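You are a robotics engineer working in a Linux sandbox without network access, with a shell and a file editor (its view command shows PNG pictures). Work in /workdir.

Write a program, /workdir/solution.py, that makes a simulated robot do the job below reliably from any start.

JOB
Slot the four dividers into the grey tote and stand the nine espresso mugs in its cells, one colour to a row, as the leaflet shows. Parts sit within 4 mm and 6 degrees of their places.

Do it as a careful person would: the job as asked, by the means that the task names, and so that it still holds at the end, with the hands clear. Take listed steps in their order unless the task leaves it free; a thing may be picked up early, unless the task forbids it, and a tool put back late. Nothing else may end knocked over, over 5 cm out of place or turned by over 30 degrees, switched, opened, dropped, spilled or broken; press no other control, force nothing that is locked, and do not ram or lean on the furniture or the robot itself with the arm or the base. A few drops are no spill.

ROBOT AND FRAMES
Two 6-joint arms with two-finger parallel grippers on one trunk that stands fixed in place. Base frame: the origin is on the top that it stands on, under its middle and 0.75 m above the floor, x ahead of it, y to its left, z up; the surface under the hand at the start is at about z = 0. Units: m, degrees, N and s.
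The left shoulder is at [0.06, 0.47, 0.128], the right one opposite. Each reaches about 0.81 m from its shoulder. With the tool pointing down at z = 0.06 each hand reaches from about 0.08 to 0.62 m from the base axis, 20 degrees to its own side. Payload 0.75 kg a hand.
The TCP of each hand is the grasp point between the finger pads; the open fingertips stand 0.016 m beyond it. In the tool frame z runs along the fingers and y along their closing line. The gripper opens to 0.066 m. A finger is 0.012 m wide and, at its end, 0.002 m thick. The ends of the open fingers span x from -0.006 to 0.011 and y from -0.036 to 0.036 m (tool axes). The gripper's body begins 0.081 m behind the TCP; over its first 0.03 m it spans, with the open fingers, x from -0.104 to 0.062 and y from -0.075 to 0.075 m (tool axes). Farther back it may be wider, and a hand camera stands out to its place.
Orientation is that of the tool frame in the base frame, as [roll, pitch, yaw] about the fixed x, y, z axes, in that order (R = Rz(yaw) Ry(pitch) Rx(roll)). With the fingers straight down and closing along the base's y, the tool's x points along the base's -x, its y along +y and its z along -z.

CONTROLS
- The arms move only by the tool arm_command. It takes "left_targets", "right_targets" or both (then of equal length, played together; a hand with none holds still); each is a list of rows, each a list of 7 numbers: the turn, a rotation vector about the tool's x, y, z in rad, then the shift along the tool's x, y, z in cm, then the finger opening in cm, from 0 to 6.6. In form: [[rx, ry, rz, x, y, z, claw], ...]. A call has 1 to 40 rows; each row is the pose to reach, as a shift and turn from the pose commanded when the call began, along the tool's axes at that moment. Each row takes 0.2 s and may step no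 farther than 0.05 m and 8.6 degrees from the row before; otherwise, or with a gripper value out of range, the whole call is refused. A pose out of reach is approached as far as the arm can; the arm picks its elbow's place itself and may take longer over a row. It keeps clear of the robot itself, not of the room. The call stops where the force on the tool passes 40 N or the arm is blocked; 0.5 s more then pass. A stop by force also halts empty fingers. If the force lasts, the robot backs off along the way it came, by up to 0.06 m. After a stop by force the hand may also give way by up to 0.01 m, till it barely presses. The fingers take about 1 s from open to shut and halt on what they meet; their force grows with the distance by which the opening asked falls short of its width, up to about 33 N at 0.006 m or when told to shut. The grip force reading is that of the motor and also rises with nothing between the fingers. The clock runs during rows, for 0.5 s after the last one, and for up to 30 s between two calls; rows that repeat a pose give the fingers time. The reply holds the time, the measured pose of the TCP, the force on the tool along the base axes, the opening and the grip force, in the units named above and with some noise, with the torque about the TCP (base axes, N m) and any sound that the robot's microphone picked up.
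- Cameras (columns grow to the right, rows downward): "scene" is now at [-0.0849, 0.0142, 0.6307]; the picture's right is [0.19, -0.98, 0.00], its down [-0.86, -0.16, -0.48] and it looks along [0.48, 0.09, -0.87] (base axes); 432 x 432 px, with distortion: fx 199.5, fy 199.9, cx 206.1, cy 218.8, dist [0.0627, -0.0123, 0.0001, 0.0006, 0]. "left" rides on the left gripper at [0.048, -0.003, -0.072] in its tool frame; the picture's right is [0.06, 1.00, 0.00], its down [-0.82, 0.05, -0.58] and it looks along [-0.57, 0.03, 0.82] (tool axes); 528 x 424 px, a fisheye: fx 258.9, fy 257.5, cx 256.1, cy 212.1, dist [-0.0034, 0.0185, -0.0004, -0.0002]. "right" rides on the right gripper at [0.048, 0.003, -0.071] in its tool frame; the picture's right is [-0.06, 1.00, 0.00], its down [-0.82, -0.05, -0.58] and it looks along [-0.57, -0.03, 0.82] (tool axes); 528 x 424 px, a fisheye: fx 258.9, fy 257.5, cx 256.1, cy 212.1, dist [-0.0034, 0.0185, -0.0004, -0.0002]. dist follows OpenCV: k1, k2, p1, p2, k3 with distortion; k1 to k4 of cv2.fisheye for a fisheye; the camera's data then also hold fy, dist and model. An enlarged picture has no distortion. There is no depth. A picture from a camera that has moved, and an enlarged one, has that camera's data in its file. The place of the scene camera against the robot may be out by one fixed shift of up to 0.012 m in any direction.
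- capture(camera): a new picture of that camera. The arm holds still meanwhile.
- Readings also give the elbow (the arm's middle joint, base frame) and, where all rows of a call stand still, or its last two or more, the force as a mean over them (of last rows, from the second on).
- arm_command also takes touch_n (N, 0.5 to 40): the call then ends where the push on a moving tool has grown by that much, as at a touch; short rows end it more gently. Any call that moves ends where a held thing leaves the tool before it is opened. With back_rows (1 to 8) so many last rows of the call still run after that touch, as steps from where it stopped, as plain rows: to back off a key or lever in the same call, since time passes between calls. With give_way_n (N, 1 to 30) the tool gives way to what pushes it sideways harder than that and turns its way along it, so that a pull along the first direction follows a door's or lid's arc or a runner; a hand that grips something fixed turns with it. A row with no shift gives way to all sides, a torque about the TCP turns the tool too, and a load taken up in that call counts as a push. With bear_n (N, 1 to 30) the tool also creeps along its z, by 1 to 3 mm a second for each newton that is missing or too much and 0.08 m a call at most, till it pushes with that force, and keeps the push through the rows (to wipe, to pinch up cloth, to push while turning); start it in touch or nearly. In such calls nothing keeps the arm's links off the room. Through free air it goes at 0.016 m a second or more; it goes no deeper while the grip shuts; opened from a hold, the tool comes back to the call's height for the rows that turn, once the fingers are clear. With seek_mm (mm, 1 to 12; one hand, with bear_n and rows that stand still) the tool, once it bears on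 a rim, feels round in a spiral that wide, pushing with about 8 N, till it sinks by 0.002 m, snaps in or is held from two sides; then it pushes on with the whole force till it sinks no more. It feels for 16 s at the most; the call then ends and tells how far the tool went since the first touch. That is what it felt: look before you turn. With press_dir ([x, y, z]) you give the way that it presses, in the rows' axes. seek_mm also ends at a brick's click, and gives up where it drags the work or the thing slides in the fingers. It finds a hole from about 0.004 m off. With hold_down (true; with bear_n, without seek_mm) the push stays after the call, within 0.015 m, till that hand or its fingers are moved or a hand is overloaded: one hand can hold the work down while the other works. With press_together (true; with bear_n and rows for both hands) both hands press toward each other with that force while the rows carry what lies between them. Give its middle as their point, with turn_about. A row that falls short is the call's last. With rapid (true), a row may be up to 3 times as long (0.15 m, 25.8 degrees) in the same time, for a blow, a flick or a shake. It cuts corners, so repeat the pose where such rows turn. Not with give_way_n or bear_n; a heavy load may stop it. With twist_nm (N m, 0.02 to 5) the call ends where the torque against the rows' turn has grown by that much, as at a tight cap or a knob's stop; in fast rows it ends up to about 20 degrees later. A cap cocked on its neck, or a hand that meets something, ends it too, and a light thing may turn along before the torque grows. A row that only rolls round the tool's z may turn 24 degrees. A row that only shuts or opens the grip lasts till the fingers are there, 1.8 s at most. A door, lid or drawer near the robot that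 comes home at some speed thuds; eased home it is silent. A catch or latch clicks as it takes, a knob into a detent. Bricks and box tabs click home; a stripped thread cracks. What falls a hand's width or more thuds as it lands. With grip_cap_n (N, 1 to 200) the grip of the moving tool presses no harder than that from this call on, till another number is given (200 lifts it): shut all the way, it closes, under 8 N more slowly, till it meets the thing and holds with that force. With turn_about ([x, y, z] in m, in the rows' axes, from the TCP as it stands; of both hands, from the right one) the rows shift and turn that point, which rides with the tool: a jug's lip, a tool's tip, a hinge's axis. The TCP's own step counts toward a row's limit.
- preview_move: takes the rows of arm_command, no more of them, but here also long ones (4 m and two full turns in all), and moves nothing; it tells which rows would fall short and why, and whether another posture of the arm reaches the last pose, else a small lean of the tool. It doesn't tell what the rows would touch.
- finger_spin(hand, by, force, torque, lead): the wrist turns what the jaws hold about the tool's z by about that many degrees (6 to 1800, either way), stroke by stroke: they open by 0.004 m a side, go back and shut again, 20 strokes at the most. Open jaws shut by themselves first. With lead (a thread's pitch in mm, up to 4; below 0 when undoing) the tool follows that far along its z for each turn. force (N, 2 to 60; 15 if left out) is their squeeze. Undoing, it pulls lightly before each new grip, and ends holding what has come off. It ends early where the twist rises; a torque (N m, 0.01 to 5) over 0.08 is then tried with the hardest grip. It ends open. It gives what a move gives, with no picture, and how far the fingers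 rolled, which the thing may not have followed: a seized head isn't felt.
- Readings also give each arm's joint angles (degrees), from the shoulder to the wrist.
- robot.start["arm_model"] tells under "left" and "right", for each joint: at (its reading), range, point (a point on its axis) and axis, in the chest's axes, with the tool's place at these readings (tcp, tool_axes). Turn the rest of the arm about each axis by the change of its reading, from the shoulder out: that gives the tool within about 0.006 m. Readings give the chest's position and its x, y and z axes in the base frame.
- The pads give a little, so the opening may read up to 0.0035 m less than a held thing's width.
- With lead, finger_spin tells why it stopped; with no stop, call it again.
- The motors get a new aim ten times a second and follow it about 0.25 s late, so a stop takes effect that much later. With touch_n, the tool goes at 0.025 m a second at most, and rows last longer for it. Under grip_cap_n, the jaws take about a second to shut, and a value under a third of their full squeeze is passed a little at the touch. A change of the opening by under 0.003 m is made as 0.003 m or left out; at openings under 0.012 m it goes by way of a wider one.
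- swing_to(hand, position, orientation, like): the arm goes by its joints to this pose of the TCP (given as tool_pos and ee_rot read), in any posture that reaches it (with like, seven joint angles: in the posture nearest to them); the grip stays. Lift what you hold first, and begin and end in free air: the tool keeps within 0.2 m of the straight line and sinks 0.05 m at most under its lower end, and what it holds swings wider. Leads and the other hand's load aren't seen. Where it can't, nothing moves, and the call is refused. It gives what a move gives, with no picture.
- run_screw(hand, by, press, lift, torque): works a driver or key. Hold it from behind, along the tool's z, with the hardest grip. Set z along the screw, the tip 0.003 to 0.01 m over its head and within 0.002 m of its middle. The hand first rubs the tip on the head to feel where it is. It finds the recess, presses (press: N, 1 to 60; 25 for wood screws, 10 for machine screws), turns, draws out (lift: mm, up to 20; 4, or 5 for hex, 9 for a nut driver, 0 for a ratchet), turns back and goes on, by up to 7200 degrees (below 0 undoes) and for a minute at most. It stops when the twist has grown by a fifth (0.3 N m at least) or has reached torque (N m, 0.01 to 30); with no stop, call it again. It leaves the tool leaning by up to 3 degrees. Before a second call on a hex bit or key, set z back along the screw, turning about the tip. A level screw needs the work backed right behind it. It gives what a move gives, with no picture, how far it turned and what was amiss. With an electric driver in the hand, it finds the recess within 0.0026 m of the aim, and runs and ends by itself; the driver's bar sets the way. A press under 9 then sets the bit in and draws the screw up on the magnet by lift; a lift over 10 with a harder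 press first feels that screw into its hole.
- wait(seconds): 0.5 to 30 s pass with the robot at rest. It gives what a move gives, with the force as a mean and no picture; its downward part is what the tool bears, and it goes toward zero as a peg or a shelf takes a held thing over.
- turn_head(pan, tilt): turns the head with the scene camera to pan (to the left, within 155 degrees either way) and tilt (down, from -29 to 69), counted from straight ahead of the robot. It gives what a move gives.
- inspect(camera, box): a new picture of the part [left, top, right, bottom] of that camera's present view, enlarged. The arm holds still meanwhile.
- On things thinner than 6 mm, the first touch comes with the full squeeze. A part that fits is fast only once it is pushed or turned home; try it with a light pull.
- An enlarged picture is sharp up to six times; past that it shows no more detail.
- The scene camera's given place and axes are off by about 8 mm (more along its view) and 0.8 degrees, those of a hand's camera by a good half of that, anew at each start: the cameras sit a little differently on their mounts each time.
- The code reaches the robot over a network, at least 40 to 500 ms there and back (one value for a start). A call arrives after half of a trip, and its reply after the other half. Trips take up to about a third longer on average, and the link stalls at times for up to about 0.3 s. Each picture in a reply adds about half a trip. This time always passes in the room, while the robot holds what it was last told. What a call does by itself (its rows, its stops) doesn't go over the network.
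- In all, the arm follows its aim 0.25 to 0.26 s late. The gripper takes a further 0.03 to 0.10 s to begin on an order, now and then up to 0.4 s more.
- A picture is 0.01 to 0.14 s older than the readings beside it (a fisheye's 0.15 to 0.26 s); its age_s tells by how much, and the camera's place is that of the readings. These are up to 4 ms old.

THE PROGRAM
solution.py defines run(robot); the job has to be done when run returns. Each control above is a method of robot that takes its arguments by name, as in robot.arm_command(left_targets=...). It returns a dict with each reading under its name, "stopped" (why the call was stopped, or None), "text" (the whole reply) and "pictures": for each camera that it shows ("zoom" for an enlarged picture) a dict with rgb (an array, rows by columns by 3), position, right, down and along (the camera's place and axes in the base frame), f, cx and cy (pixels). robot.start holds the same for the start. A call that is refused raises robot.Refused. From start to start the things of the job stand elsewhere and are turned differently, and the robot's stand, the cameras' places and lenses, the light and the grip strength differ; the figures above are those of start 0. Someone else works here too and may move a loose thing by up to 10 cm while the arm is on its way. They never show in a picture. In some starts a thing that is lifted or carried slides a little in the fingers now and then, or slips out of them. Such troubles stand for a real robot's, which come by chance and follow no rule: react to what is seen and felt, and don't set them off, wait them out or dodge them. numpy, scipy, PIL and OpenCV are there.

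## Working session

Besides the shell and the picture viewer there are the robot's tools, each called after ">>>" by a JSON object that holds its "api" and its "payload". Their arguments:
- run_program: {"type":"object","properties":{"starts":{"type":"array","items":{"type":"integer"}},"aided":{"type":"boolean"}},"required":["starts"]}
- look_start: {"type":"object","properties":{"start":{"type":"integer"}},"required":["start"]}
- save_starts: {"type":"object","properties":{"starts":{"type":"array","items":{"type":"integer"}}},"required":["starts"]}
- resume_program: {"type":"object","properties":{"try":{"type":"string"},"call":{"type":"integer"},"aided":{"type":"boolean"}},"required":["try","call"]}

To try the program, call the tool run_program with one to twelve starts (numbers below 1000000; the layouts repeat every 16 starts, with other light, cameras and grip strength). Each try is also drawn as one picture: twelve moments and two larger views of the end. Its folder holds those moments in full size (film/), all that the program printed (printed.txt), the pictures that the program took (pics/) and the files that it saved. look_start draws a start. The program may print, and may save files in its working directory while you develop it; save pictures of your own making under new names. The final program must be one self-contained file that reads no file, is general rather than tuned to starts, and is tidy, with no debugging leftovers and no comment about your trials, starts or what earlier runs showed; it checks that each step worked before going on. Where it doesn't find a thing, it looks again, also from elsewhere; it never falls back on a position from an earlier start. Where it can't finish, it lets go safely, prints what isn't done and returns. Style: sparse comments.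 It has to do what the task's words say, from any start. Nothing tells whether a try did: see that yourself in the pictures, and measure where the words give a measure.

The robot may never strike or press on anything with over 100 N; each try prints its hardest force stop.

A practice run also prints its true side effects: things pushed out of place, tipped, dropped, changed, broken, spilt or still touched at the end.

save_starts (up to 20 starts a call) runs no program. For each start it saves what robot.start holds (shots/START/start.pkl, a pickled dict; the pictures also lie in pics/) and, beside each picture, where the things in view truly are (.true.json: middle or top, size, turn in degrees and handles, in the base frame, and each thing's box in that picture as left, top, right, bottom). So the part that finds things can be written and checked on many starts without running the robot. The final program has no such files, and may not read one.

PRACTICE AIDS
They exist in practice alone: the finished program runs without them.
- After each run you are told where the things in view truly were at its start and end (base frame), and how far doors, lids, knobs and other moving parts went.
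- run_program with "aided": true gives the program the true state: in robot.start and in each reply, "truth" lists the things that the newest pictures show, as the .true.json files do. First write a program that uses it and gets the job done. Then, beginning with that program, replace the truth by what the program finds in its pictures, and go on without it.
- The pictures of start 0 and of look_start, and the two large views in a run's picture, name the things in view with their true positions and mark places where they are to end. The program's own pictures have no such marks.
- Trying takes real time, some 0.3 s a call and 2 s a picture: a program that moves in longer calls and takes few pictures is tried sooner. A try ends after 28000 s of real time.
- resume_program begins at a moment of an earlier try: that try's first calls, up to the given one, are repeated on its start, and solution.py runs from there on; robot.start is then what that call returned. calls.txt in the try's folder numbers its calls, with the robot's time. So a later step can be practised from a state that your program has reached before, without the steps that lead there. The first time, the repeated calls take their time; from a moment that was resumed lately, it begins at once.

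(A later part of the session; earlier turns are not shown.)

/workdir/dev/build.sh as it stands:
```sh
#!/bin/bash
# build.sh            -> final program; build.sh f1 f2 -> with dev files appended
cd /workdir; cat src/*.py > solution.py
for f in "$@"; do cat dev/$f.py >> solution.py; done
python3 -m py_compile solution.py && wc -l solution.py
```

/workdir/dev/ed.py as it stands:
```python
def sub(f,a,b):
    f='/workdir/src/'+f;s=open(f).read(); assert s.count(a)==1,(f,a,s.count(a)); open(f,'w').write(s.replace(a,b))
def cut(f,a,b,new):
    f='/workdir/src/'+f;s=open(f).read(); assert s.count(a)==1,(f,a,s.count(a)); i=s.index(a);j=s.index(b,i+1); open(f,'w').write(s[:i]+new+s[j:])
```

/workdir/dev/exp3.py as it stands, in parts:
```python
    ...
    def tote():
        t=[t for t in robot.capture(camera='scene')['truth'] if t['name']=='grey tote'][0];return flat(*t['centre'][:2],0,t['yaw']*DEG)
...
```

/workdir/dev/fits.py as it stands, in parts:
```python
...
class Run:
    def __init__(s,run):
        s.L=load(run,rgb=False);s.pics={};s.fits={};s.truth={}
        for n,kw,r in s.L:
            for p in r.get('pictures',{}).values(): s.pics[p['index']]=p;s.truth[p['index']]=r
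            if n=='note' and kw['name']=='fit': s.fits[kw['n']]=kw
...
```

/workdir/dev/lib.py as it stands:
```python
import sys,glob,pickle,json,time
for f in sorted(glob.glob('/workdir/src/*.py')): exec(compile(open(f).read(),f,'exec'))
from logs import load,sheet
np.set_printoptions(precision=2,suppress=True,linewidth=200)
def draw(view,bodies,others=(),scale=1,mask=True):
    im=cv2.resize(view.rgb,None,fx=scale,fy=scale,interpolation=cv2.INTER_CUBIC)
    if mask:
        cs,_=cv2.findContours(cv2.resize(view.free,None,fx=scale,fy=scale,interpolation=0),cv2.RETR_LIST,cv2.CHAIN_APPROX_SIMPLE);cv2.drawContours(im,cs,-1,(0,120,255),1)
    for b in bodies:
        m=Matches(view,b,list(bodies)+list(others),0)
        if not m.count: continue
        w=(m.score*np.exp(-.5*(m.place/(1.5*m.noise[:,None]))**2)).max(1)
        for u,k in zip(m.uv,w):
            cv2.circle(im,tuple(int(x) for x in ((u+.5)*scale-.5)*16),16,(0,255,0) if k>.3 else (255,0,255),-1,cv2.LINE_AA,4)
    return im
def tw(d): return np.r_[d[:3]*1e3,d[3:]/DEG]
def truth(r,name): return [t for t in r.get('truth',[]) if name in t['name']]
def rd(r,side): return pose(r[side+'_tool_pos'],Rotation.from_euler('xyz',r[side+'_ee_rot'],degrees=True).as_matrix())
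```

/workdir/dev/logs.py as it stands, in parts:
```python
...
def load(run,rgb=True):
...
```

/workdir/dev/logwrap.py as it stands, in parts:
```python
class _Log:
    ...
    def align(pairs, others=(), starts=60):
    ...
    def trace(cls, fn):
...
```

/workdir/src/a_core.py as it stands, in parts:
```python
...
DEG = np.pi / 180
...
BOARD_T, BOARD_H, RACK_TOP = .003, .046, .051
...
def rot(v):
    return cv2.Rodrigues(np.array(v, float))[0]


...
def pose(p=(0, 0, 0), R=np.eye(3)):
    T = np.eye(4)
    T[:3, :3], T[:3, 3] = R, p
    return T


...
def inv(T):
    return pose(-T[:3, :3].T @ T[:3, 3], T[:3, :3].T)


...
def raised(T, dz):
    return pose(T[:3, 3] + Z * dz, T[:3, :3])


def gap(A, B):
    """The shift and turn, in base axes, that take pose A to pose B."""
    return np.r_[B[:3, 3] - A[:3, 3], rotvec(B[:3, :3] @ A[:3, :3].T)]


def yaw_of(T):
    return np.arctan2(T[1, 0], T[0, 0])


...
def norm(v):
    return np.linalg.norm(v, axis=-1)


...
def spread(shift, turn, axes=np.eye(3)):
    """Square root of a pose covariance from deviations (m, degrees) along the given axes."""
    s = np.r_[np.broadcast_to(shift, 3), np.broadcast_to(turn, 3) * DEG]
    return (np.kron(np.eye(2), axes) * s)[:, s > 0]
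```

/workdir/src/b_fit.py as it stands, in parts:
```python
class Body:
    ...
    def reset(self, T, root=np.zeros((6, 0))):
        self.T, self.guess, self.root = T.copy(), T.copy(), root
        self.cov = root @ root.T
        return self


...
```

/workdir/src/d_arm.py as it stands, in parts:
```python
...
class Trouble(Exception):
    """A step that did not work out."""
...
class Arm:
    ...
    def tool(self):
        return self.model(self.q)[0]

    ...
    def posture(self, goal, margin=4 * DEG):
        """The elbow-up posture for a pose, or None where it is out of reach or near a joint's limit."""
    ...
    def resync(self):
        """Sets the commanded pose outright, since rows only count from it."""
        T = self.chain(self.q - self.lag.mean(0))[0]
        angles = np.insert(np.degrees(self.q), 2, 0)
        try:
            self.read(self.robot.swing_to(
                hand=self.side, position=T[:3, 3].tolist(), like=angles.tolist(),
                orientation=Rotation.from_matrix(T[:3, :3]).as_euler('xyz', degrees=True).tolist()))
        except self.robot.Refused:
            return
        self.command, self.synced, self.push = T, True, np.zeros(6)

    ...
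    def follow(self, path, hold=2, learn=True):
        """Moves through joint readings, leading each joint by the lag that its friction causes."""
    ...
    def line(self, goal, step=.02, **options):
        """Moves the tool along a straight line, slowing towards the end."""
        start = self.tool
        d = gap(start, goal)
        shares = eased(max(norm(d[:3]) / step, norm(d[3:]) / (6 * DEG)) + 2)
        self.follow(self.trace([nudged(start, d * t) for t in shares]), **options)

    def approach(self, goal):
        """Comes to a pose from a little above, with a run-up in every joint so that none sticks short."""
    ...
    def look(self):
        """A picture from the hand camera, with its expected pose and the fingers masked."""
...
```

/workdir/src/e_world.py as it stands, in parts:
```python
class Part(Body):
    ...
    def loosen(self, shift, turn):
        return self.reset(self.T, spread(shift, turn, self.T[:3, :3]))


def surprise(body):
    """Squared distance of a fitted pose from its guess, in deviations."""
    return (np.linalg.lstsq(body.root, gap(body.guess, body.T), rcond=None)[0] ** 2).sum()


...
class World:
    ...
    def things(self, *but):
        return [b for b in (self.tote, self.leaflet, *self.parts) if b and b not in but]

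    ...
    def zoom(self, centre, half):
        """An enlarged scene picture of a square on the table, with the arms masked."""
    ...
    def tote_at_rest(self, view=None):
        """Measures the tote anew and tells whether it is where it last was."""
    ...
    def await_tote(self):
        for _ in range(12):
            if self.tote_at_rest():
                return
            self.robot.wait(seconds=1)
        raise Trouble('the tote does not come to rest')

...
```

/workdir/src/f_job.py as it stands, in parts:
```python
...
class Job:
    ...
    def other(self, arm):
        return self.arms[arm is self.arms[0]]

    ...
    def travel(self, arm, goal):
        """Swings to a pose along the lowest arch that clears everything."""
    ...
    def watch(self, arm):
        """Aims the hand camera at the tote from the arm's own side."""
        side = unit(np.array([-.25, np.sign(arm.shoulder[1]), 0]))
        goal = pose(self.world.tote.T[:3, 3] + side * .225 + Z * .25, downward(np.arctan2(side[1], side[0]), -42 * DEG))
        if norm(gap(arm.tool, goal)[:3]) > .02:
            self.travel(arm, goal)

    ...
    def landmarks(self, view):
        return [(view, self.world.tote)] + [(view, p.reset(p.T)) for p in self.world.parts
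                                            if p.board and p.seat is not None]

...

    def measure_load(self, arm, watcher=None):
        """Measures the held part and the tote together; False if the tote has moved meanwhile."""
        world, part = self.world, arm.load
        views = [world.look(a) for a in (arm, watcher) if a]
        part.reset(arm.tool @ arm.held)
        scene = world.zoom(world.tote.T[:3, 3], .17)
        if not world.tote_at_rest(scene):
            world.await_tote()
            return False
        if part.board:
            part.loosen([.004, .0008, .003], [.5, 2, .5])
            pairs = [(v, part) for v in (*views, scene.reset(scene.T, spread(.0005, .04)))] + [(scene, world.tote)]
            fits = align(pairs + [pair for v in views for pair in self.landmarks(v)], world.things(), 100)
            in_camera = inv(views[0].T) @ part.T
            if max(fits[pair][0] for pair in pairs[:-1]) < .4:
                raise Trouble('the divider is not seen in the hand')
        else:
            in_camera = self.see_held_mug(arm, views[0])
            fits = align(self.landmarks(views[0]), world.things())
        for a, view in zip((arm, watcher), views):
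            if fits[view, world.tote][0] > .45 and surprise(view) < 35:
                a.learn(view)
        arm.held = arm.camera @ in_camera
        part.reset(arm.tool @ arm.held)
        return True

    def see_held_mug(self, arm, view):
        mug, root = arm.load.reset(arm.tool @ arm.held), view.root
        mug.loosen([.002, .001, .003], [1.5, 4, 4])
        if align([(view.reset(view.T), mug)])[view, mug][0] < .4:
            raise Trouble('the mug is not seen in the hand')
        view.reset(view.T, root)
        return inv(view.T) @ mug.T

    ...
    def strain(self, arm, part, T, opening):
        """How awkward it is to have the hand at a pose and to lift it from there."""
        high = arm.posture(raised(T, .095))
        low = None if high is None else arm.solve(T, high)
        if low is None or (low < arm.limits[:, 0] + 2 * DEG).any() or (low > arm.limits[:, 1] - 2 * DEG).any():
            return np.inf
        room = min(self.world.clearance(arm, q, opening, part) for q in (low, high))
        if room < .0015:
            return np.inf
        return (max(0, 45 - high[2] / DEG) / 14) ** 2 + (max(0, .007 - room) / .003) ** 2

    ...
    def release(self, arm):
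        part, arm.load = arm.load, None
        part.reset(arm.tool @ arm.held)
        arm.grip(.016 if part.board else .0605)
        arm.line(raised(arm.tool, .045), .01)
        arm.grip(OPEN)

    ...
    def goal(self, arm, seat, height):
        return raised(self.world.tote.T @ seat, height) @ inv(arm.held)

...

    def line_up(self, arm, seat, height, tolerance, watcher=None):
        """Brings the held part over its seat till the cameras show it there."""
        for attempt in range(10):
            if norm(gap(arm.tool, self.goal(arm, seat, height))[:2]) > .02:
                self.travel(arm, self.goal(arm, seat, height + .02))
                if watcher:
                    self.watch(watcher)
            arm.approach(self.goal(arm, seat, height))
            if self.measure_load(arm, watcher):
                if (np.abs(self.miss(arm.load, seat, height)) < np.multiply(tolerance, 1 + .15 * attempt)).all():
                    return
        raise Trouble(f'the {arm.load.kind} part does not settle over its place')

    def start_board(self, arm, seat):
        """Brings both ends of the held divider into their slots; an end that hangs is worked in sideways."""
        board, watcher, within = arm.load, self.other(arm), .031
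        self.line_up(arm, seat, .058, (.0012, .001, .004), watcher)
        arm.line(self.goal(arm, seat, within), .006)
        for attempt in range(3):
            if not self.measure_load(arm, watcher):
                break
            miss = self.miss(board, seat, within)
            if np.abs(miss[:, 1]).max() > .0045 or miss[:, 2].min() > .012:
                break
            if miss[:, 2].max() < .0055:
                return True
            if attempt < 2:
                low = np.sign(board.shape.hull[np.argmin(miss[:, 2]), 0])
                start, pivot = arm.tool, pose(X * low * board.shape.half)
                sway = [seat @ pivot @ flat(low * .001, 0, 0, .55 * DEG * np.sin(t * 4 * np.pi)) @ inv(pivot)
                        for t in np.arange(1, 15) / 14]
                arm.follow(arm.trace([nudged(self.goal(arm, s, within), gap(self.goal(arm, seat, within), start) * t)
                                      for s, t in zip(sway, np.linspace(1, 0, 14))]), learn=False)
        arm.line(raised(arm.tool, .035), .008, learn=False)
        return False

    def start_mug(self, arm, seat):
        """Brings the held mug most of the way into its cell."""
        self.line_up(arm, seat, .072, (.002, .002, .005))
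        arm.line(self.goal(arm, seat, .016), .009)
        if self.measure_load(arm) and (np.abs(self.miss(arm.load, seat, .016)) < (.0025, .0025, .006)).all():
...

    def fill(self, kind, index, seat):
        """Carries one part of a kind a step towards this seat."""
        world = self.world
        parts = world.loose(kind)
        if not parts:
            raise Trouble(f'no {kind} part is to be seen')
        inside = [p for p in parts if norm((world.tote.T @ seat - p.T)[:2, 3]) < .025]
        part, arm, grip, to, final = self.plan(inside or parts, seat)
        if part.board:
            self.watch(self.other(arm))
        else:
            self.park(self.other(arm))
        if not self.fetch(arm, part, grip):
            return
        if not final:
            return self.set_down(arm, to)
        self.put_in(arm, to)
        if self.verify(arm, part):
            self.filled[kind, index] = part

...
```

```bash
cd /workdir/dev && cat > t9.py <<'E'
from fits import *
r=Run('011')
n=0
for name,kw,rep in r.L:
    if name in('note','start'): 
        if name=='note' and kw['name']=='fit' and kw['who']=='measure_load' and n>250:
            o=[o for o in kw['objs'] if o['name']=='short'][0];print('    fit',kw['n'],o['T'][:3,3]*1e3,round(yaw_of(o['T'])/DEG,2))
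        continue
    n+=1
    if 250<n<286 and name=='arm_command' and 'right_targets' in kw:
        t=[t for t in rep.get('truth',[]) if 'short' in t['name']]
        t=max(t,key=lambda t:t['centre'][1]) if t else {}
        print(n,len(kw['right_targets']),np.array(rep['right_tool_pos'])*1e3,rep['right_ee_rot'],rep['right_contact_force'],rep['right_joint angles'],t.get('centre'),t.get('foot_top_z'))
E
python3 t9.py
```

```text
    fit 109 [349.25  -3.4  103.33] 4.79
254 6 [335.6  -7.6 125.4] [178.8, 3.5, 1.8] [-7.2, -12.4, -3.4] [58.4, 43.3, 0.0, 43.0, 2.2, 96.7, -123.2] [0.334, 0.0, 0.101] [0.075, 0.127]
255 7 [345.1 -14.2 113.8] [178.5, 2.3, 1.9] [7.2, 13.5, 1.7] [57.6, 42.4, 0.0, 46.8, 1.0, 93.3, -124.4] [0.344, -0.007, 0.09] [0.066, 0.114]
    fit 111 [350.86  -2.07 110.22] 5.06
259 8 [344.4 -12.2  99.8] [179.6, 1.8, 1.5] [-0.1, 1.3, 19.9] [57.7, 41.6, 0.0, 51.0, 1.2, 88.7, -123.9] [0.344, -0.005, 0.076] [0.051, 0.101]
    fit 113 [350.63   0.43  96.35] 4.34
263 16 [344.6 -11.7  99.7] [-179.3, 2.2, 1.6] [-0.5, -0.4, 19.9] [57.3, 41.2, 0.0, 51.8, 2.2, 87.7, -124.4] [0.345, -0.004, 0.076] [0.051, 0.101]
    fit 115 [350.69   0.9   96.36] 4.43
267 8 [344.8 -11.1 127.6] [-179.5, 2.5, 1.9] [-7.2, -10.4, -3.1] [57.3, 41.7, 0.0, 45.4, 2.3, 93.9, -124.5] [0.344, -0.003, 0.104] [0.08, 0.128]
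268 5 [335.5  -7.9 122.3] [179.1, 4.5, 2.6] [-6.6, -12.3, -3.1] [58.0, 43.5, 0.0, 43.3, 3.2, 96.5, -124.4] [0.334, 0.0, 0.098] [0.073, 0.124]
269 7 [344.  -14.4 110.6] [179.6, 3.7, 2.2] [8.6, 13.2, 1.3] [57.0, 42.1, 0.0, 48.0, 2.8, 92.3, -125.2] [0.343, -0.007, 0.087] [0.063, 0.111]
    fit 117 [349.96  -2.2  106.91] 5.27
273 6 [335.4  -7.6 123.5] [178.4, 4.6, 2.1] [-8.0, -12.1, -3.4] [58.1, 44.4, 0.0, 41.5, 2.9, 98.0, -123.7] [0.334, 0.0, 0.099] [0.073, 0.125]
274 7 [345.4 -14.2 112.8] [178.6, 3.5, 1.8] [9.2, 13.8, 2.1] [57.1, 43.1, 0.0, 45.7, 2.1, 94.3, -124.7] [0.345, -0.007, 0.089] [0.065, 0.113]
    fit 119 [351.06  -2.27 109.22] 4.96
278 8 [344.1 -11.6  96. ] [179.4, 2.9, 1.8] [0.8, 1.0, 15.9] [57.5, 42.7, 0.0, 49.8, 2.0, 89.7, -124.4] [0.344, -0.004, 0.072] [0.043, 0.101]
    fit 121 [349.35   0.65  92.3 ] 4.24
282 16 [344.9 -12.   95.1] [180.0, 6.2, 2.0] [-7.8, -10.6, 14.1] [56.3, 44.1, 0.0, 47.5, 5.0, 92.0, -125.8] [0.344, -0.004, 0.071] [0.041, 0.101]
    fit 123 [349.18  -0.24  91.46] 4.69
    fit 125 [348.8   -0.42  90.18] 5.2
    fit 127 [350.96  -1.84 107.58] 4.82
```

```bash
cd /workdir/dev && cat > t9.py <<'E'
from fits import *
r=Run('011')
n=0
for name,kw,rep in r.L:
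    if name in('note','start'): continue
    n+=1
    if (238<n<250 or 189<n<200) and name=='arm_command' and 'right_targets' in kw:
        k='short' if n>230 else 'long'
        p=np.array(rep['right_tool_pos'])
        t=[t for t in rep.get('truth',[]) if k in t['name']]
        t=min(t,key=lambda t:norm(np.array(t['centre'])-p)) if t else {}
        print(n,len(kw['right_targets']),p*1e3,rep['right_ee_rot'],rep['right_contact_force'],rep['right_grip_width'],rep['right_finger_force'],t.get('centre'),t.get('foot_top_z'))
E
python3 t9.py; grep -E "miss 58|put_in" ../runs/011_start0/out.txt | grep -A1 put_in
```

```text
190 5 [ 363.  -309.3  102.8] [-179.0, 1.3, -4.0] [1.2, 0.7, -3.2] 0.0656 0.1 [0.37, -0.313, 0.028] [0.005, 0.051]
191 7 [ 366.4 -316.5   78.5] [179.9, 1.7, -3.8] [1.4, 0.8, 3.0] 0.0656 0.1 [0.37, -0.313, 0.028] [0.005, 0.051]
193 1 [ 366.4 -316.8   77.9] [179.8, 1.7, -3.8] [0.7, 0.5, 2.6] 0.0223 0.1 [0.37, -0.313, 0.028] [0.005, 0.051]
194 2 [ 366.3 -316.9   77.8] [179.8, 1.7, -3.8] [0.7, 0.3, 3.0] 0.0223 0.2 [0.37, -0.313, 0.028] [0.005, 0.051]
195 7 [ 366.2 -315.8   46.2] [-179.7, 2.1, -3.5] [0.3, 1.0, 2.8] 0.0223 0.0 [0.37, -0.313, 0.028] [0.005, 0.051]
196 1 [ 367.1 -316.4   45.9] [-179.5, 2.1, -3.8] [2.5, 0.3, 4.7] 0.0018 33.0 [0.37, -0.313, 0.028] [0.005, 0.051]
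197 2 [ 367.1 -316.5   45.8] [-179.5, 2.1, -3.8] [1.3, 0.0, 5.6] 0.0018 33.1 [0.37, -0.313, 0.028] [0.005, 0.051]
198 12 [ 364.9 -315.8  130.9] [-179.1, 1.1, -3.9] [-0.6, -0.4, -4.0] 0.0018 32.7 [0.368, -0.312, 0.113] [0.088, 0.139]
199 16 [320.7 -75.4 130.8] [178.1, -0.7, -82.1] [-5.2, -7.7, -2.6] 0.0018 32.9 [0.318, -0.071, 0.112] [0.088, 0.136]
239 4 [ 364.5 -208.1  102.2] [-179.4, 1.2, -3.2] [-0.4, -0.6, -4.5] 0.0658 0.0 [0.37, -0.205, 0.028] [0.005, 0.051]
240 7 [ 367.8 -209.3   77.9] [-179.3, 1.9, -3.5] [0.6, 1.2, 3.1] 0.0658 0.0 [0.37, -0.205, 0.028] [0.005, 0.051]
242 1 [ 367.3 -209.2   76.6] [-179.2, 2.3, -3.3] [-1.2, 0.0, 1.8] 0.0223 0.1 [0.37, -0.205, 0.028] [0.005, 0.051]
243 2 [ 367.2 -209.3   76.4] [-179.2, 2.3, -3.3] [-0.9, -1.4, 0.4] 0.0223 0.1 [0.37, -0.205, 0.028] [0.005, 0.051]
244 7 [ 367.8 -210.1   46.7] [-179.1, 2.3, -3.7] [0.5, 1.2, 3.0] 0.0223 0.1 [0.37, -0.205, 0.028] [0.005, 0.051]
245 1 [ 368.1 -210.6   46.2] [-179.0, 2.3, -3.8] [1.3, 0.1, 8.0] 0.0019 33.1 [0.37, -0.205, 0.028] [0.005, 0.051]
246 2 [ 368.3 -210.8   46.3] [-179.0, 2.3, -3.9] [1.5, 0.8, 7.4] 0.0018 33.6 [0.37, -0.205, 0.028] [0.005, 0.051]
247 12 [ 367.  -210.7  129.6] [-178.5, 1.4, -3.7] [-0.3, 0.6, -4.8] 0.0018 32.3 [0.369, -0.204, 0.107] [0.082, 0.132]
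248 11 [343.5 -15.7 120.4] [178.6, 2.3, 1.6] [-6.1, -10.9, -2.7] 0.0018 32.9 [0.343, -0.008, 0.096] [0.073, 0.12]
249 4 [339.4 -13.1 114.4] [177.7, 2.2, 1.4] [-3.0, -5.3, -0.7] 0.0018 33.2 [0.339, -0.006, 0.09] [0.067, 0.114]
[57 t=94] put_in right 
  miss 58 [ 2.3  0.6 -0.7  2.3 -0.3 -4.7]
--
[104 t=162] put_in right 
  miss 58 [ 3.5 -0.8 -2.2  3.5 -1.5 -3.4]
--
[148 t=218] put_in right 
  miss 58 [ 3.3 -0.   0.1  3.3 -1.1 -3.2]
--
[198 t=288] put_in right 
  miss 58 [ 2.6  0.7 -3.8  2.6 -0.4 -4.9]
--
[247 t=358] put_in right 
  miss 58 [-0.4 -0.7 -6.9 -0.4 -1.3 -5.5]
```

```bash
cd /workdir/dev && cat > e1.py <<'E'
from ed import *
cut('f_job.py','    def measure_load(','    def see_held_mug','''    def steady_views(self, *arms):
        """Pictures from these hands and of the scene, all taken while the tote stands still."""
        world = self.world
        for _ in range(4):
            views = [world.look(arm) for arm in arms if arm]
            scene = world.zoom(world.tote.T[:3, 3], .17)
            if world.tote_at_rest(scene):
                return views, scene.reset(scene.T, spread(.0005, .04))
            world.await_tote()
        raise Trouble('the tote does not come to rest')

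    def measure_load(self, arm, watcher=None):
        """Measures the held part and the tote together."""
        world, part = self.world, arm.load
        part.reset(arm.tool @ arm.held)
        views, scene = self.steady_views(arm, watcher)
        if part.board:
            part.loosen([.004, .0008, .003], [.5, 2, .5])
            pairs = [(v, part) for v in (*views, scene)] + [(scene, world.tote)]
            fits = align(pairs + [pair for v in views for pair in self.landmarks(v)], world.things(), 100)
            in_camera = inv(views[0].T) @ part.T
            if max(fits[pair][0] for pair in pairs[:-1]) < .4:
                raise Trouble('the divider is not seen in the hand')
        else:
            in_camera = self.see_held_mug(arm, views[0])
            fits = align(self.landmarks(views[0]), world.things())
        for a, view in zip((arm, watcher), views):
            if fits[view, world.tote][0] > .45 and surprise(view) < 35:
                a.learn(view)
        arm.held = arm.camera @ in_camera
        part.reset(arm.tool @ arm.held)

''')
cut('f_job.py','    def line_up(','    def fill(','''    def line_up(self, arm, seat, height, tolerance, watcher=None):
        """Brings the held part over its seat till the cameras show it there."""
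        for attempt in range(10):
            hover = height + .008 * (attempt == 0)
            if norm(gap(arm.tool, self.goal(arm, seat, height))[:2]) > .02:
                self.travel(arm, self.goal(arm, seat, height + .022))
                if watcher:
                    self.watch(watcher)
            arm.approach(self.goal(arm, seat, hover))
            self.measure_load(arm, watcher)
            miss = self.miss(arm.load, seat, height)
            if (np.abs(miss) < np.multiply(tolerance, 1 + .12 * attempt)).all():
                return
        raise Trouble(f'the {arm.load.kind} part does not settle over its place')

    def start_board(self, arm, seat):
        """Dips one corner of the held divider into its slot, slides it to the wall and lowers the other end."""
        board, watcher, dipped, within = arm.load, self.other(arm), .040, .031

        def tipped(end, pitch, inward, sway=0.):
            corner = pose((end * board.shape.half, 0, -BOARD_H))
            return seat @ corner @ pose(-X * end * inward, rot(np.array([0, end * pitch, sway]) * DEG)) @ inv(corner)

        def elbow(end):
            q = arm.posture(self.goal(arm, tipped(end, 5, 0), .08), 0)
            return 0 if q is None else q[2]

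        end = max((1, -1), key=elbow)
        self.line_up(arm, tipped(end, 5, .002), .057, (.0015, .0011, .005), watcher)
        arm.line(raised(arm.tool, self.goal(arm, tipped(end, 5, .002), dipped)[2, 3] - arm.tool[2, 3]), .006)
        for sway in (0, .45, .6):
            arm.line(self.goal(arm, tipped(end, 5, -.0012), dipped), .003, learn=False)
            arm.follow(arm.trace([self.goal(arm, tipped(end, 5 * (1 - t), -.0015, sway * np.sin(4 * np.pi * t)),
                                            dipped - .003 * t) for t in np.linspace(0, 1, 15 if sway else 6)[1:]]),
                       learn=False)
            arm.line(self.goal(arm, seat, within), .004, learn=False)
            self.measure_load(arm, watcher)
            miss = self.miss(board, seat, within)
            if np.abs(miss[:, 1]).max() > .0045 or miss[:, 2].min() > .008:
                break
            if miss[:, 2].max() < .007:
                return True
            end = np.sign(board.shape.hull[np.argmin(miss[:, 2]), 0])
        arm.line(raised(arm.tool, .035), .008, learn=False)
        return False

    def start_mug(self, arm, seat):
        """Brings the held mug most of the way into its cell."""
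        self.line_up(arm, seat, .068, (.002, .002, .01))
        arm.line(self.goal(arm, seat, .016), .009)
        self.measure_load(arm)
        if (np.abs(self.miss(arm.load, seat, .016)) < (.0025, .0025, .006)).all():
            return True
        arm.line(raised(arm.tool, .06), .009)
        return False

    def put_in(self, arm, seat):
        part = arm.load
        if not any((self.start_board if part.board else self.start_mug)(arm, seat) for _ in range(6)):
            raise Trouble(f'the {part.kind} part does not go into its place')
        arm.line(self.goal(arm, seat, -.003), .006, learn=False)
        self.release(arm)
        part.seat = seat
        part.reset(self.world.tote.T @ seat)

    def verify(self, arm, part):
        """Whether a part just put in stands in its seat, measured against the tote."""
        world = self.world
        views, scene = self.steady_views(arm, self.other(arm) if part.board else None)
        marks = [pair for v in views for pair in self.landmarks(v) if pair[1] is not part] + [(scene, world.tote)]
        part.loosen(*(([.0005, .001, .002], [.5, 1, .4]) if part.board else ([.002, .002, .001], [1, 1, 4])))
        fits = align(marks + [(v, part) for v in (*views, scene)], world.things())
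        off = gap(part.seat, inv(world.tote.T) @ part.T)
        print(f'{part.kind}: {norm(off[:3]) * 1000:.1f} mm and {norm(off[3:]) / DEG:.1f} degrees from its place')
        if part.board:
            good = np.abs(self.miss(part, part.seat, 0)[:, 1:]).max() < .003
        else:
            good = norm(off[:3]) < .0024 and norm(off[3:]) < 3.5 * DEG
        if not good or max(fits[v, part][0] for v in views) < .4:
            part.seat = None
        elif part.board:
            part.reset(world.tote.T @ part.seat)
        else:
            part.seat = inv(world.tote.T) @ part.T
        return part.seat is not None

''')
sub('f_job.py',"return (max(0, 45 - high[2] / DEG) / 14) ** 2","return (max(0, (57 if part.board else 45) - high[2] / DEG) / 14) ** 2")
E
python3 e1.py && ./build.sh logwrap && cat tplan.py | head -50
```

```text
1635 solution.py
from lib import *
class R:
    def __init__(s,st): s.start=st
for i in map(int,sys.argv[1:]):
    st=pickle.load(open(f'../shots/{i}/start.pkl','rb'));tr=json.load(open(f'../shots/{i}/pics/000_scene.true.json'))['things']
    j=Job(R(st));w=j.world
    w.leaflet=Body(flat(.54,-.02,0),shape=LeafletShape())
    for t in tr:
        n=t['name'];c=np.array(t['centre']);y=t.get('yaw',0)*DEG
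        if n=='grey tote': w.tote=Body(flat(*c[:2],0,y),shape=ToteShape())
        elif 'leaflet' in n: w.leaflet=Body(flat(c[0]-.0965,c[1],0,y+np.pi/2),shape=LeafletShape())
        elif 'divider' in n: w.parts.append(Part(flat(*c[:2],RACK_TOP,y),n.split()[0]))
        elif 'mug' in n: w.parts.append(Part(flat(*(c[:2]-.0085*np.array([np.cos(y),np.sin(y)])),MUG_H,y),n.split()[0]))
    out=[];t0=time.time()
    for kind,k,seat in j.open_places():
        for n in range(3):
            try: part,arm,g,to,final=j.plan(w.loose(kind),seat)
            except (Trouble,IndexError) as e: out.append(f'{kind}{k}:FAIL');break
            out.append('%s%d:%s%+.0f/%.0f%s%s'%(kind[0],k,arm.side[0].upper(),yaw_of(g)/DEG,np.arcsin(g[2,0])/DEG,'/%.0f'%(g[0,3]*1e3) if part.board and abs(g[0,3])>.008 else '','' if final else '>'))
            part.reset(w.tote.T@to if final else to)
            if final: part.seat=to;break
    print(i,' '.join(out),'%.0fs'%(time.time()-t0))
```

```bash
cd /workdir/dev && python3 tplan.py 0 1 2 5 12 | cut -c1-90
```

```text
0 l0:R+180/0/17 l1:R+0/0 s0:R+180/0/17 s1:R+0/0 b0:L+0/0> b0:R+8/0 b1:L+8/22 b2:L+24/-22> 
1 l0:R+0/12/-18 l1:R+0/0 short0:FAIL s1:R+0/0 b0:R+8/0 b1:L+16/22 b2:L-8/12 y0:L+0/0> y0:R
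2 l0:R+0/0 l1:R+0/0 s0:R+0/0/-17 s1:R+0/0 b0:R+8/0 b1:R+8/-12 b2:L-8/22 y0:L+0/0> y0:R+8/0
5 l0:R+0/12/-18 l1:R+0/0 s0:R+0/0 s1:R-0/-12/13 b0:L+16/-22 b1:L+8/0 b2:L+8/0 y0:L+0/0> y0
12 long0:FAIL l1:R+0/0 s0:R+0/0 s1:R+0/12 b0:L-20/22 b1:L+0/0 b2:L+0/0 y0:L+0/0> y0:R+8/12
```

>>> {"api": "run_program", "payload": {"starts": [0,5], "aided": true}}

```text
start 0: the program ran to its end; ended at 680 s after 432 calls; force stops 0; side effects: none; picture: runs/012_start0/film.png
truly, at the start (base frame, m): grey tote middle [0.346, -0.048, 0.028], turned -85.0 degrees; long divider middle [0.37, -0.241, 0.028], turned 0.0 degrees; short divider middle [0.37, -0.205, 0.028], turned 0.0 degrees; long divider middle [0.37, -0.313, 0.028], turned 0.0 degrees; short divider middle [0.37, -0.277, 0.028], turned 0.0 degrees; blue espresso mug middle [0.372, 0.253, 0.03], turned -52.0 degrees; blue espresso mug middle [0.076, 0.335, 0.03], turned -158.0 degrees; blue espresso mug middle [0.613, 0.379, 0.03], turned 33.0 degrees; yellow espresso mug middle [0.239, 0.289, 0.03], turned -169.0 degrees; yellow espresso mug middle [0.465, 0.3, 0.03], turned -53.0 degrees; yellow espresso mug middle [0.374, 0.165, 0.03], turned -37.0 degrees; red espresso mug middle [0.465, 0.164, 0.03], turned -42.0 degrees; red espresso mug middle [0.368, 0.361, 0.03], turned -33.0 degrees; red espresso mug middle [0.158, 0.111, 0.03], turned -6.0 degrees; red ink valve middle [0.477, -0.445, 0.046], turned to 0.0 degrees (shut 0.0, open 90.0); pink hose plug middle [0.406, -0.503, 0.006], turned 179.0 degrees
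truly, at the end (base frame, m): grey tote middle [0.349, -0.045, 0.028], turned -85.0 degrees; long divider middle [0.386, -0.041, 0.029], turned 95.0 degrees; short divider middle [0.346, -0.005, 0.029], turned -175.0 degrees; long divider middle [0.312, -0.048, 0.029], turned -85.0 degrees; short divider middle [0.353, -0.084, 0.029], turned 5.0 degrees; blue espresso mug middle [0.432, -0.12, 0.036], turned -46.0 degrees; blue espresso mug middle [0.076, 0.335, 0.03], turned -158.0 degrees; blue espresso mug middle [0.425, -0.041, 0.036], turned -47.0 degrees; yellow espresso mug middle [0.239, 0.289, 0.03], turned -169.0 degrees; yellow espresso mug middle [0.465, 0.3, 0.03], turned -53.0 degrees; yellow espresso mug middle [0.374, 0.165, 0.03], turned -37.0 degrees; red espresso mug middle [0.465, 0.164, 0.03], turned -42.0 degrees; red espresso mug middle [0.368, 0.361, 0.03], turned -33.0 degrees; red espresso mug middle [0.158, 0.111, 0.03], turned -6.0 degrees; address label middle [0.278, 0.675, 0.075], turned -90.0 degrees; label feeder middle [0.321, 0.675, 0.038], turned -90.0 degrees
truly, parts that move: red ink valve turns from 0 (shut) to 90 (open) degrees: 0 at the start, 0 to 0 on the way, 0 at the end
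[244] fetch: left arm: stopped in row 6 (left hand): the held thing left the tool; the commanded pose is now the measured one
[353] fetch: left arm: fell short
[370] fetch: left arm: fell short
[387] fetch: left arm: fell short
[404] fetch: left arm: fell short
[421] fetch: left arm: fell short
not done: blue, yellow, yellow, yellow, red, red, red | calls 432 pics 178 t 676 real 487

start 5: the program ran to its end; ended at 0 s after 1 calls; force stops 0; side effects: none; picture: runs/012_start5/film.png
truly, at the start (base frame, m): grey tote middle [0.379, -0.038, 0.028], turned 11.0 degrees; long divider middle [0.37, -0.241, 0.028], turned 0.0 degrees; short divider middle [0.37, -0.205, 0.028], turned 0.0 degrees; long divider middle [0.37, -0.313, 0.028], turned 0.0 degrees; short divider middle [0.37, -0.277, 0.028], turned 0.0 degrees; blue espresso mug middle [0.13, 0.269, 0.03], turned 138.0 degrees; blue espresso mug middle [0.1, 0.084, 0.03], turned 137.0 degrees; blue espresso mug middle [0.551, 0.436, 0.03], turned -43.0 degrees; yellow espresso mug middle [0.253, 0.453, 0.03], turned 105.0 degrees; yellow espresso mug middle [0.549, 0.286, 0.03], turned 13.0 degrees; yellow espresso mug middle [0.322, 0.174, 0.03], turned -44.0 degrees; red espresso mug middle [0.436, 0.209, 0.03], turned -29.0 degrees; red espresso mug middle [0.432, 0.337, 0.03], turned 16.0 degrees; red espresso mug middle [0.28, 0.337, 0.03], turned 95.0 degrees; tote leaflet middle [0.634, -0.02, 0.133], turned -90.0 degrees; red ink valve middle [0.477, -0.445, 0.046], turned to 0.0 degrees (shut 0.0, open 90.0)
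truly, at the end (base frame, m): grey tote middle [0.379, -0.038, 0.028], turned 11.0 degrees; long divider middle [0.37, -0.241, 0.028], turned 0.0 degrees; short divider middle [0.37, -0.205, 0.028], turned 0.0 degrees; long divider middle [0.37, -0.313, 0.028], turned 0.0 degrees; short divider middle [0.37, -0.277, 0.028], turned 0.0 degrees; blue espresso mug middle [0.13, 0.269, 0.03], turned 138.0 degrees; blue espresso mug middle [0.1, 0.084, 0.03], turned 137.0 degrees; blue espresso mug middle [0.551, 0.436, 0.03], turned -43.0 degrees; yellow espresso mug middle [0.253, 0.453, 0.03], turned 105.0 degrees; yellow espresso mug middle [0.549, 0.286, 0.03], turned 13.0 degrees; yellow espresso mug middle [0.322, 0.174, 0.03], turned -44.0 degrees; red espresso mug middle [0.436, 0.209, 0.03], turned -29.0 degrees; red espresso mug middle [0.432, 0.337, 0.03], turned 16.0 degrees; red espresso mug middle [0.28, 0.337, 0.03], turned 95.0 degrees; tote leaflet middle [0.634, -0.02, 0.133], turned -90.0 degrees; red ink valve middle [0.477, -0.445, 0.046], turned to 0.0 degrees (shut 0.0, open 90.0)
truly, parts that move: red ink valve turns from 0 (shut) to 90 (open) degrees: 0 at the start, 0 to 0 on the way, 0 at the end
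-1:] * hold)
    ~~~~~~~~~^^^^^^^^^^^^^^^^^^^^^^^^^^^
  File "solution.py", line 720, in send
    reply = self.robot.arm_command(**{self.side + '_targets': self.rows(part)}, **options)
  File "solution.py", line 1546, in call
    r = getattr(self._r, name)(**kw)
           ~~~~~~~~~~~~^^
Refused: 6.61 is not a number from 0 to 6.6
Refused: 6.61 is not a number from 0 to 6.6 | calls 1 pics 3 t 0 real 0
```

```bash
cd /workdir; grep -vE "^    #|approach" runs/012_start0/out.txt | cut -c1-170 | head -110
```

```text
[8 t=12] survey True
[8 t=12] await_tote
  parts [('short', 376, -271, 0), ('short', 376, -200, 0), ('long', 377, -307, 0), ('long', 377, -235, 0), ('yellow', 253, 296, -168), ('blue', 89, 342, -160), ('blue', 6
[17 t=12] calibrate left
[28 t=40] calibrate right
[39 t=59] fill long 0 
  plan long [ 376.6 -235.4] -0 right turn 0 lean 0 shift -17 final 0.2s
[41 t=64] fetch right long 
[57 t=94] put_in right 
  miss 57 [-0.5  0.7  6.1 -0.5 -0.2  4. ]
  miss 57 [ 0.2 -0.5 -0.1  0.2 -0.6 -0.8]
[77 t=124] await_tote
  miss 31 [ 0.7  0.6  1.8  0.7 -0.7  2.9]
[82 t=130] release right
[87 t=137] verify right long
long: 1.3 mm and 0.3 degrees from its place
  miss 0 [ 1.1 -0.5  0.6  1.1 -0.7 -0.5]
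[90 t=137] fill long 1 
  plan long [ 377.2 -305.8] 0 right turn 0 lean 0 shift -3 final 0.2s
[90 t=137] fetch right long 
[106 t=171] put_in right 
  miss 57 [ 2.9  0.5  3.4  2.9 -0.9  2.4]
  miss 57 [ 1.  -0.7  0.7  1.  -0.1  0.1]
  miss 31 [ 0.3  0.4 -0.5  0.3 -0.6 -0.4]
[126 t=200] release right
[131 t=208] verify right long
long: 1.5 mm and 0.5 degrees from its place
  miss 0 [-1.5 -0.1  0.  -1.5  0.5 -1.9]
[134 t=208] fill short 0 
  plan short [ 377.8 -199.8] -1 right turn 180 lean 12 shift 4 final 0.3s
[134 t=208] fetch right short 
[146 t=231] put_in right 
  miss 57 [-1.6  2.6  4.4 -1.6  2.5  2.1]
  miss 57 [-0.2 -0.3 -0.5 -0.2 -0.5  1. ]
  miss 31 [-0.2 -1.6  0.7 -0.2 -0.7  0.4]
[167 t=265] release right
[172 t=273] verify right short
[175 t=273] await_tote
short: 2.0 mm and 0.6 degrees from its place
  miss 0 [ 1.4  0.4 -1.3  1.4  0.2 -1.5]
[179 t=273] fill short 1 
  plan short [ 376.9 -270.4] -0 right turn 0 lean 0 shift -3 final 0.1s
[179 t=273] fetch right short 
[199 t=308] put_in right 
  miss 57 [-0.1 -1.   6.2 -0.2 -2.3  5.7]
  miss 57 [1.4 0.4 0.1 1.4 0.  0.5]
  miss 31 [ 0.   0.4 -1.6  0.   0.2 -2.5]
[218 t=334] release right
[223 t=342] verify right short
[226 t=342] await_tote
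short: 1.8 mm and 0.4 degrees from its place
  miss 0 [1.5 1.  0.8 1.5 0.6 1. ]
[230 t=342] fill blue 0 
  plan blue [374.3 265.9] -52 left turn 0 lean 0 shift -3 stage [150.   0.] 0.9s
[233 t=356] fetch left blue 
TROUBLE left arm: stopped in row 6 (left hand): the held thing left the tool; the commanded pose is now the measured one
left arm: stopped in row 6 (left hand): the held thing left the tool; the commanded pose is now the measured one
[244 t=378] recover
[253 t=395] survey False
[253 t=395] await_tote
  parts [('yellow', 253, 296, -168), ('blue', 89, 342, -160), ('blue', 619, 384, -124), ('blue', 375, 267, -52), ('yellow', 469, 314, -52), ('red', 368, 372, -32), ('red'
[261 t=395] fill blue 0 
  plan blue [375.5 267.4] -52 left turn 0 lean 0 shift -3 stage [150.   0.] 0.9s
[261 t=395] fetch left blue 
[271 t=421] set_down left 
[276 t=433] release left
[281 t=441] fill blue 0 
  plan blue [151.7  -0. ] 180 right turn 8 lean 0 shift -3 final 0.3s
[283 t=448] fetch right blue 
[293 t=468] put_in right 
  miss 68 [ 1.  -1.1  1.9  1.2 -1.3  1.9  1.1 -0.3  2. ]
  miss 16 [ 0.7  0.4 -1.   0.9  0.5 -1.   0.8  0.5 -0.9]
[303 t=486] release right
[308 t=493] verify right blue
blue: 1.1 mm and 1.5 degrees from its place
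[310 t=493] fill blue 1 
  plan blue [618.7 383.6] -124 left turn -20 lean -12 shift -1 stage [150.   0.] 1.1s
[312 t=503] fetch left blue 
[315 t=508] fill blue 1 
  plan blue [607.2 381.6] 44 left turn 8 lean 22 shift -5 final 0.6s
[315 t=508] fetch left blue 
[325 t=531] put_in left 
  miss 68 [-0.2 -1.2  1.5  1.1 -1.   1.5  0.6 -1.   2.5]
  miss 16 [-0.   0.3 -3.  -0.9  0.1 -3.  -0.6  0.5 -3.7]
[335 t=547] release left
[340 t=556] verify left blue
blue: 1.6 mm and 2.4 degrees from its place
[342 t=556] fill blue 2 
  plan blue [ 89.4 341.9] -160 left turn -50 lean 12 shift -3 final 0.9s
[342 t=556] fetch left blue 
TROUBLE left arm: fell short
left arm: fell short
[353 t=578] recover
[356 t=585] survey False
[356 t=585] await_tote
  parts [('yellow', 253, 296, -168), ('blue', 89, 342, -158), ('yellow', 469, 314, -56), ('red', 368, 372, -32), ('red', 155, 117, -4), ('yellow', 374, 176, -44), ('red',
[364 t=585] fill blue 2 
  plan blue [ 89.4 341.9] -158 left turn -50 lean 12 shift -3 final 1.0s
[364 t=585] fetch left blue 
TROUBLE left arm: fell short
left arm: fell short
[370 t=600] recover
[373 t=608] survey False
[373 t=608] await_tote
  parts [('yellow', 253, 296, -168), ('blue', 89, 342, -158), ('yellow', 469, 314, -56), ('red', 368, 372, -32), ('red', 155, 117, -4), ('yellow', 374, 176, -44), ('red',
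[381 t=608] fill blue 2 
  plan blue [ 89.4 341.9] -158 left turn -50 lean 12 shift -3 final 1.0s
[381 t=608] fetch left blue 
TROUBLE left arm: fell short
left arm: fell short
```

```bash
cd /workdir/dev && cat > calls.py <<'E'
from fits import *
r=Run(sys.argv[1]);a,b=map(int,sys.argv[2:4]);n=0
for name,kw,rep in r.L:
    if name in('note','start'): continue
    n+=1
    if a<=n<=b:
        side='left' if 'left_targets' in kw or kw.get('hand')=='left' or kw.get('camera')=='left' else 'right'
        if name in('arm_command','swing_to'):
            print(n,side[0],len(kw.get(side+'_targets',[])),np.array(rep[side+'_tool_pos'])*1e3,rep[side+'_ee_rot'],'F',rep[side+'_contact_force'],'w',rep[side+'_grip_width'],rep[side+'_finger_force'],rep[side+'_joint angles'] if len(sys.argv)>4 else '')
            if rep['stopped'] or 'short' in rep['text'].split('truth')[0]: print('   TEXT',rep['text'][:420].replace('\n',' | '))
        else: print(n,name,kw.get('camera',''),[p['index'] for p in rep.get('pictures',{}).values()])
E
python3 calls.py 012_start0 240 246; python3 calls.py 012_start0 349 354 j; python3 calls.py 012_start0 368 371 j
```

```text
240 capture left [98]
241 l 7 [367.4 262.9  62. ] [-179.8, 1.0, -52.6] F [0.2, -0.3, 3.2] w 0.066 0.2 
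242 l 1 [367.4 263.1  61.8] [-180.0, 1.0, -53.0] F [1.0, -0.9, 5.0] w 0.0552 33.0 
243 l 2 [367.3 263.1  61.7] [-180.0, 1.0, -53.0] F [-0.2, -1.5, 6.6] w 0.0552 32.8 
244 l 12 [366.6 262.5 116.3] [-179.7, 1.0, -52.6] F [-4.4, 2.9, -1.8] w 0.0 25.9 
   TEXT clock: 377.8 | left_tool_pos: [0.3666, 0.2625, 0.1163] | left_ee_rot: [-179.7, 1.0, -52.6] | left_contact_force: [-4.4, 2.9, -1.8] | left_ft_torque: [-0.08, -0.16, -0.04] | left_grip_width: 0.0 | left_finger_force: 25.9 | left_joint angles: [34.4, 6.2, 0.0, 104.1, -0.6, 70.6, 161.9] | left_elbow: [0.1359, 0.418, 0.4198] | right_tool_pos: [0.2836, -0.5512, 0.2863] | right_ee_rot: [179.4, -0.3, 176.7] | right_contact_force: [2.2, -0.9, 0.4]
245 l 6 [367.2 262.3 142.9] [-179.6, 0.7, -52.6] F [1.8, -1.1, -3.0] w 0.0 26.2 
246 l 0 [367.3 262.3 143.1] [-179.6, 0.7, -52.6] F [3.2, -1.4, -0.7] w 0.0 25.5 
349 capture left [128]
350 l 5 [ 92.1 339.5 122. ] [179.2, -11.3, 150.4] F [-0.3, -1.1, -3.2] w 0.066 0.0 [66.9, -34.4, 0.0, 142.1, 6.3, 81.9, 35.7]
351 l 7 [ 91.3 339.7  99. ] [179.0, -12.5, 151.1] F [0.7, -0.7, 3.0] w 0.066 0.2 [66.4, -31.5, 0.0, 145.3, 7.0, 76.9, 35.1]
352 capture left [129]
353 l 8 [ 91.2 339.9  98.8] [179.0, -12.5, 151.1] F [-0.9, -0.6, 2.5] w 0.066 0.0 [66.4, -31.5, 0.0, 145.3, 7.0, 76.9, 35.1]
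   TEXT clock: 577.5 | left_tool_pos: [0.0912, 0.3399, 0.0988] | left_ee_rot: [179.0, -12.5, 151.1] | left_contact_force: [-0.9, -0.6, 2.5] | left_ft_torque: [0.19, 0.05, -0.03] | left_grip_width: 0.066 | left_finger_force: 0.0 | left_joint angles: [66.4, -31.5, 0.0, 145.3, 7.0, 76.9, 35.1] | left_elbow: [0.0179, 0.5671, 0.415] | left hand out of reach, approached as far as the arm can: row 1 (row 1: the arm would meet the robot's body; short
354 l 8 [ 91.7 340.9 154. ] [179.2, -12.3, 151.3] F [0.3, -1.7, -2.9] w 0.066 0.0 [66.0, -36.0, 0.0, 136.9, 6.8, 89.5, 36.5]
368 l 7 [ 92.6 338.9  98.7] [178.9, -12.7, 151.3] F [0.6, 0.9, 3.3] w 0.066 0.1 [66.0, -31.0, 0.0, 145.1, 7.0, 76.9, 34.9]
369 capture left [139]
370 l 8 [ 92.5 339.1  98.5] [178.9, -12.7, 151.3] F [1.1, 0.4, 2.8] w 0.066 0.0 [66.0, -31.0, 0.0, 145.1, 7.0, 76.9, 34.9]
   TEXT clock: 600.1 | left_tool_pos: [0.0925, 0.3391, 0.0985] | left_ee_rot: [178.9, -12.7, 151.3] | left_contact_force: [1.1, 0.4, 2.8] | left_ft_torque: [0.24, 0.02, -0.03] | left_grip_width: 0.066 | left_finger_force: 0.0 | left_joint angles: [66.0, -31.0, 0.0, 145.1, 7.0, 76.9, 34.9] | left_elbow: [0.018, 0.565, 0.416] | left hand out of reach, approached as far as the arm can: row 1 (row 1: the arm would meet the robot's body; short by 
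371 l 8 [ 91.9 340.6 153.8] [178.9, -12.6, 151.4] F [0.5, 0.5, -3.7] w 0.066 0.1 [66.0, -35.6, 0.0, 136.7, 6.8, 89.6, 36.5]
```

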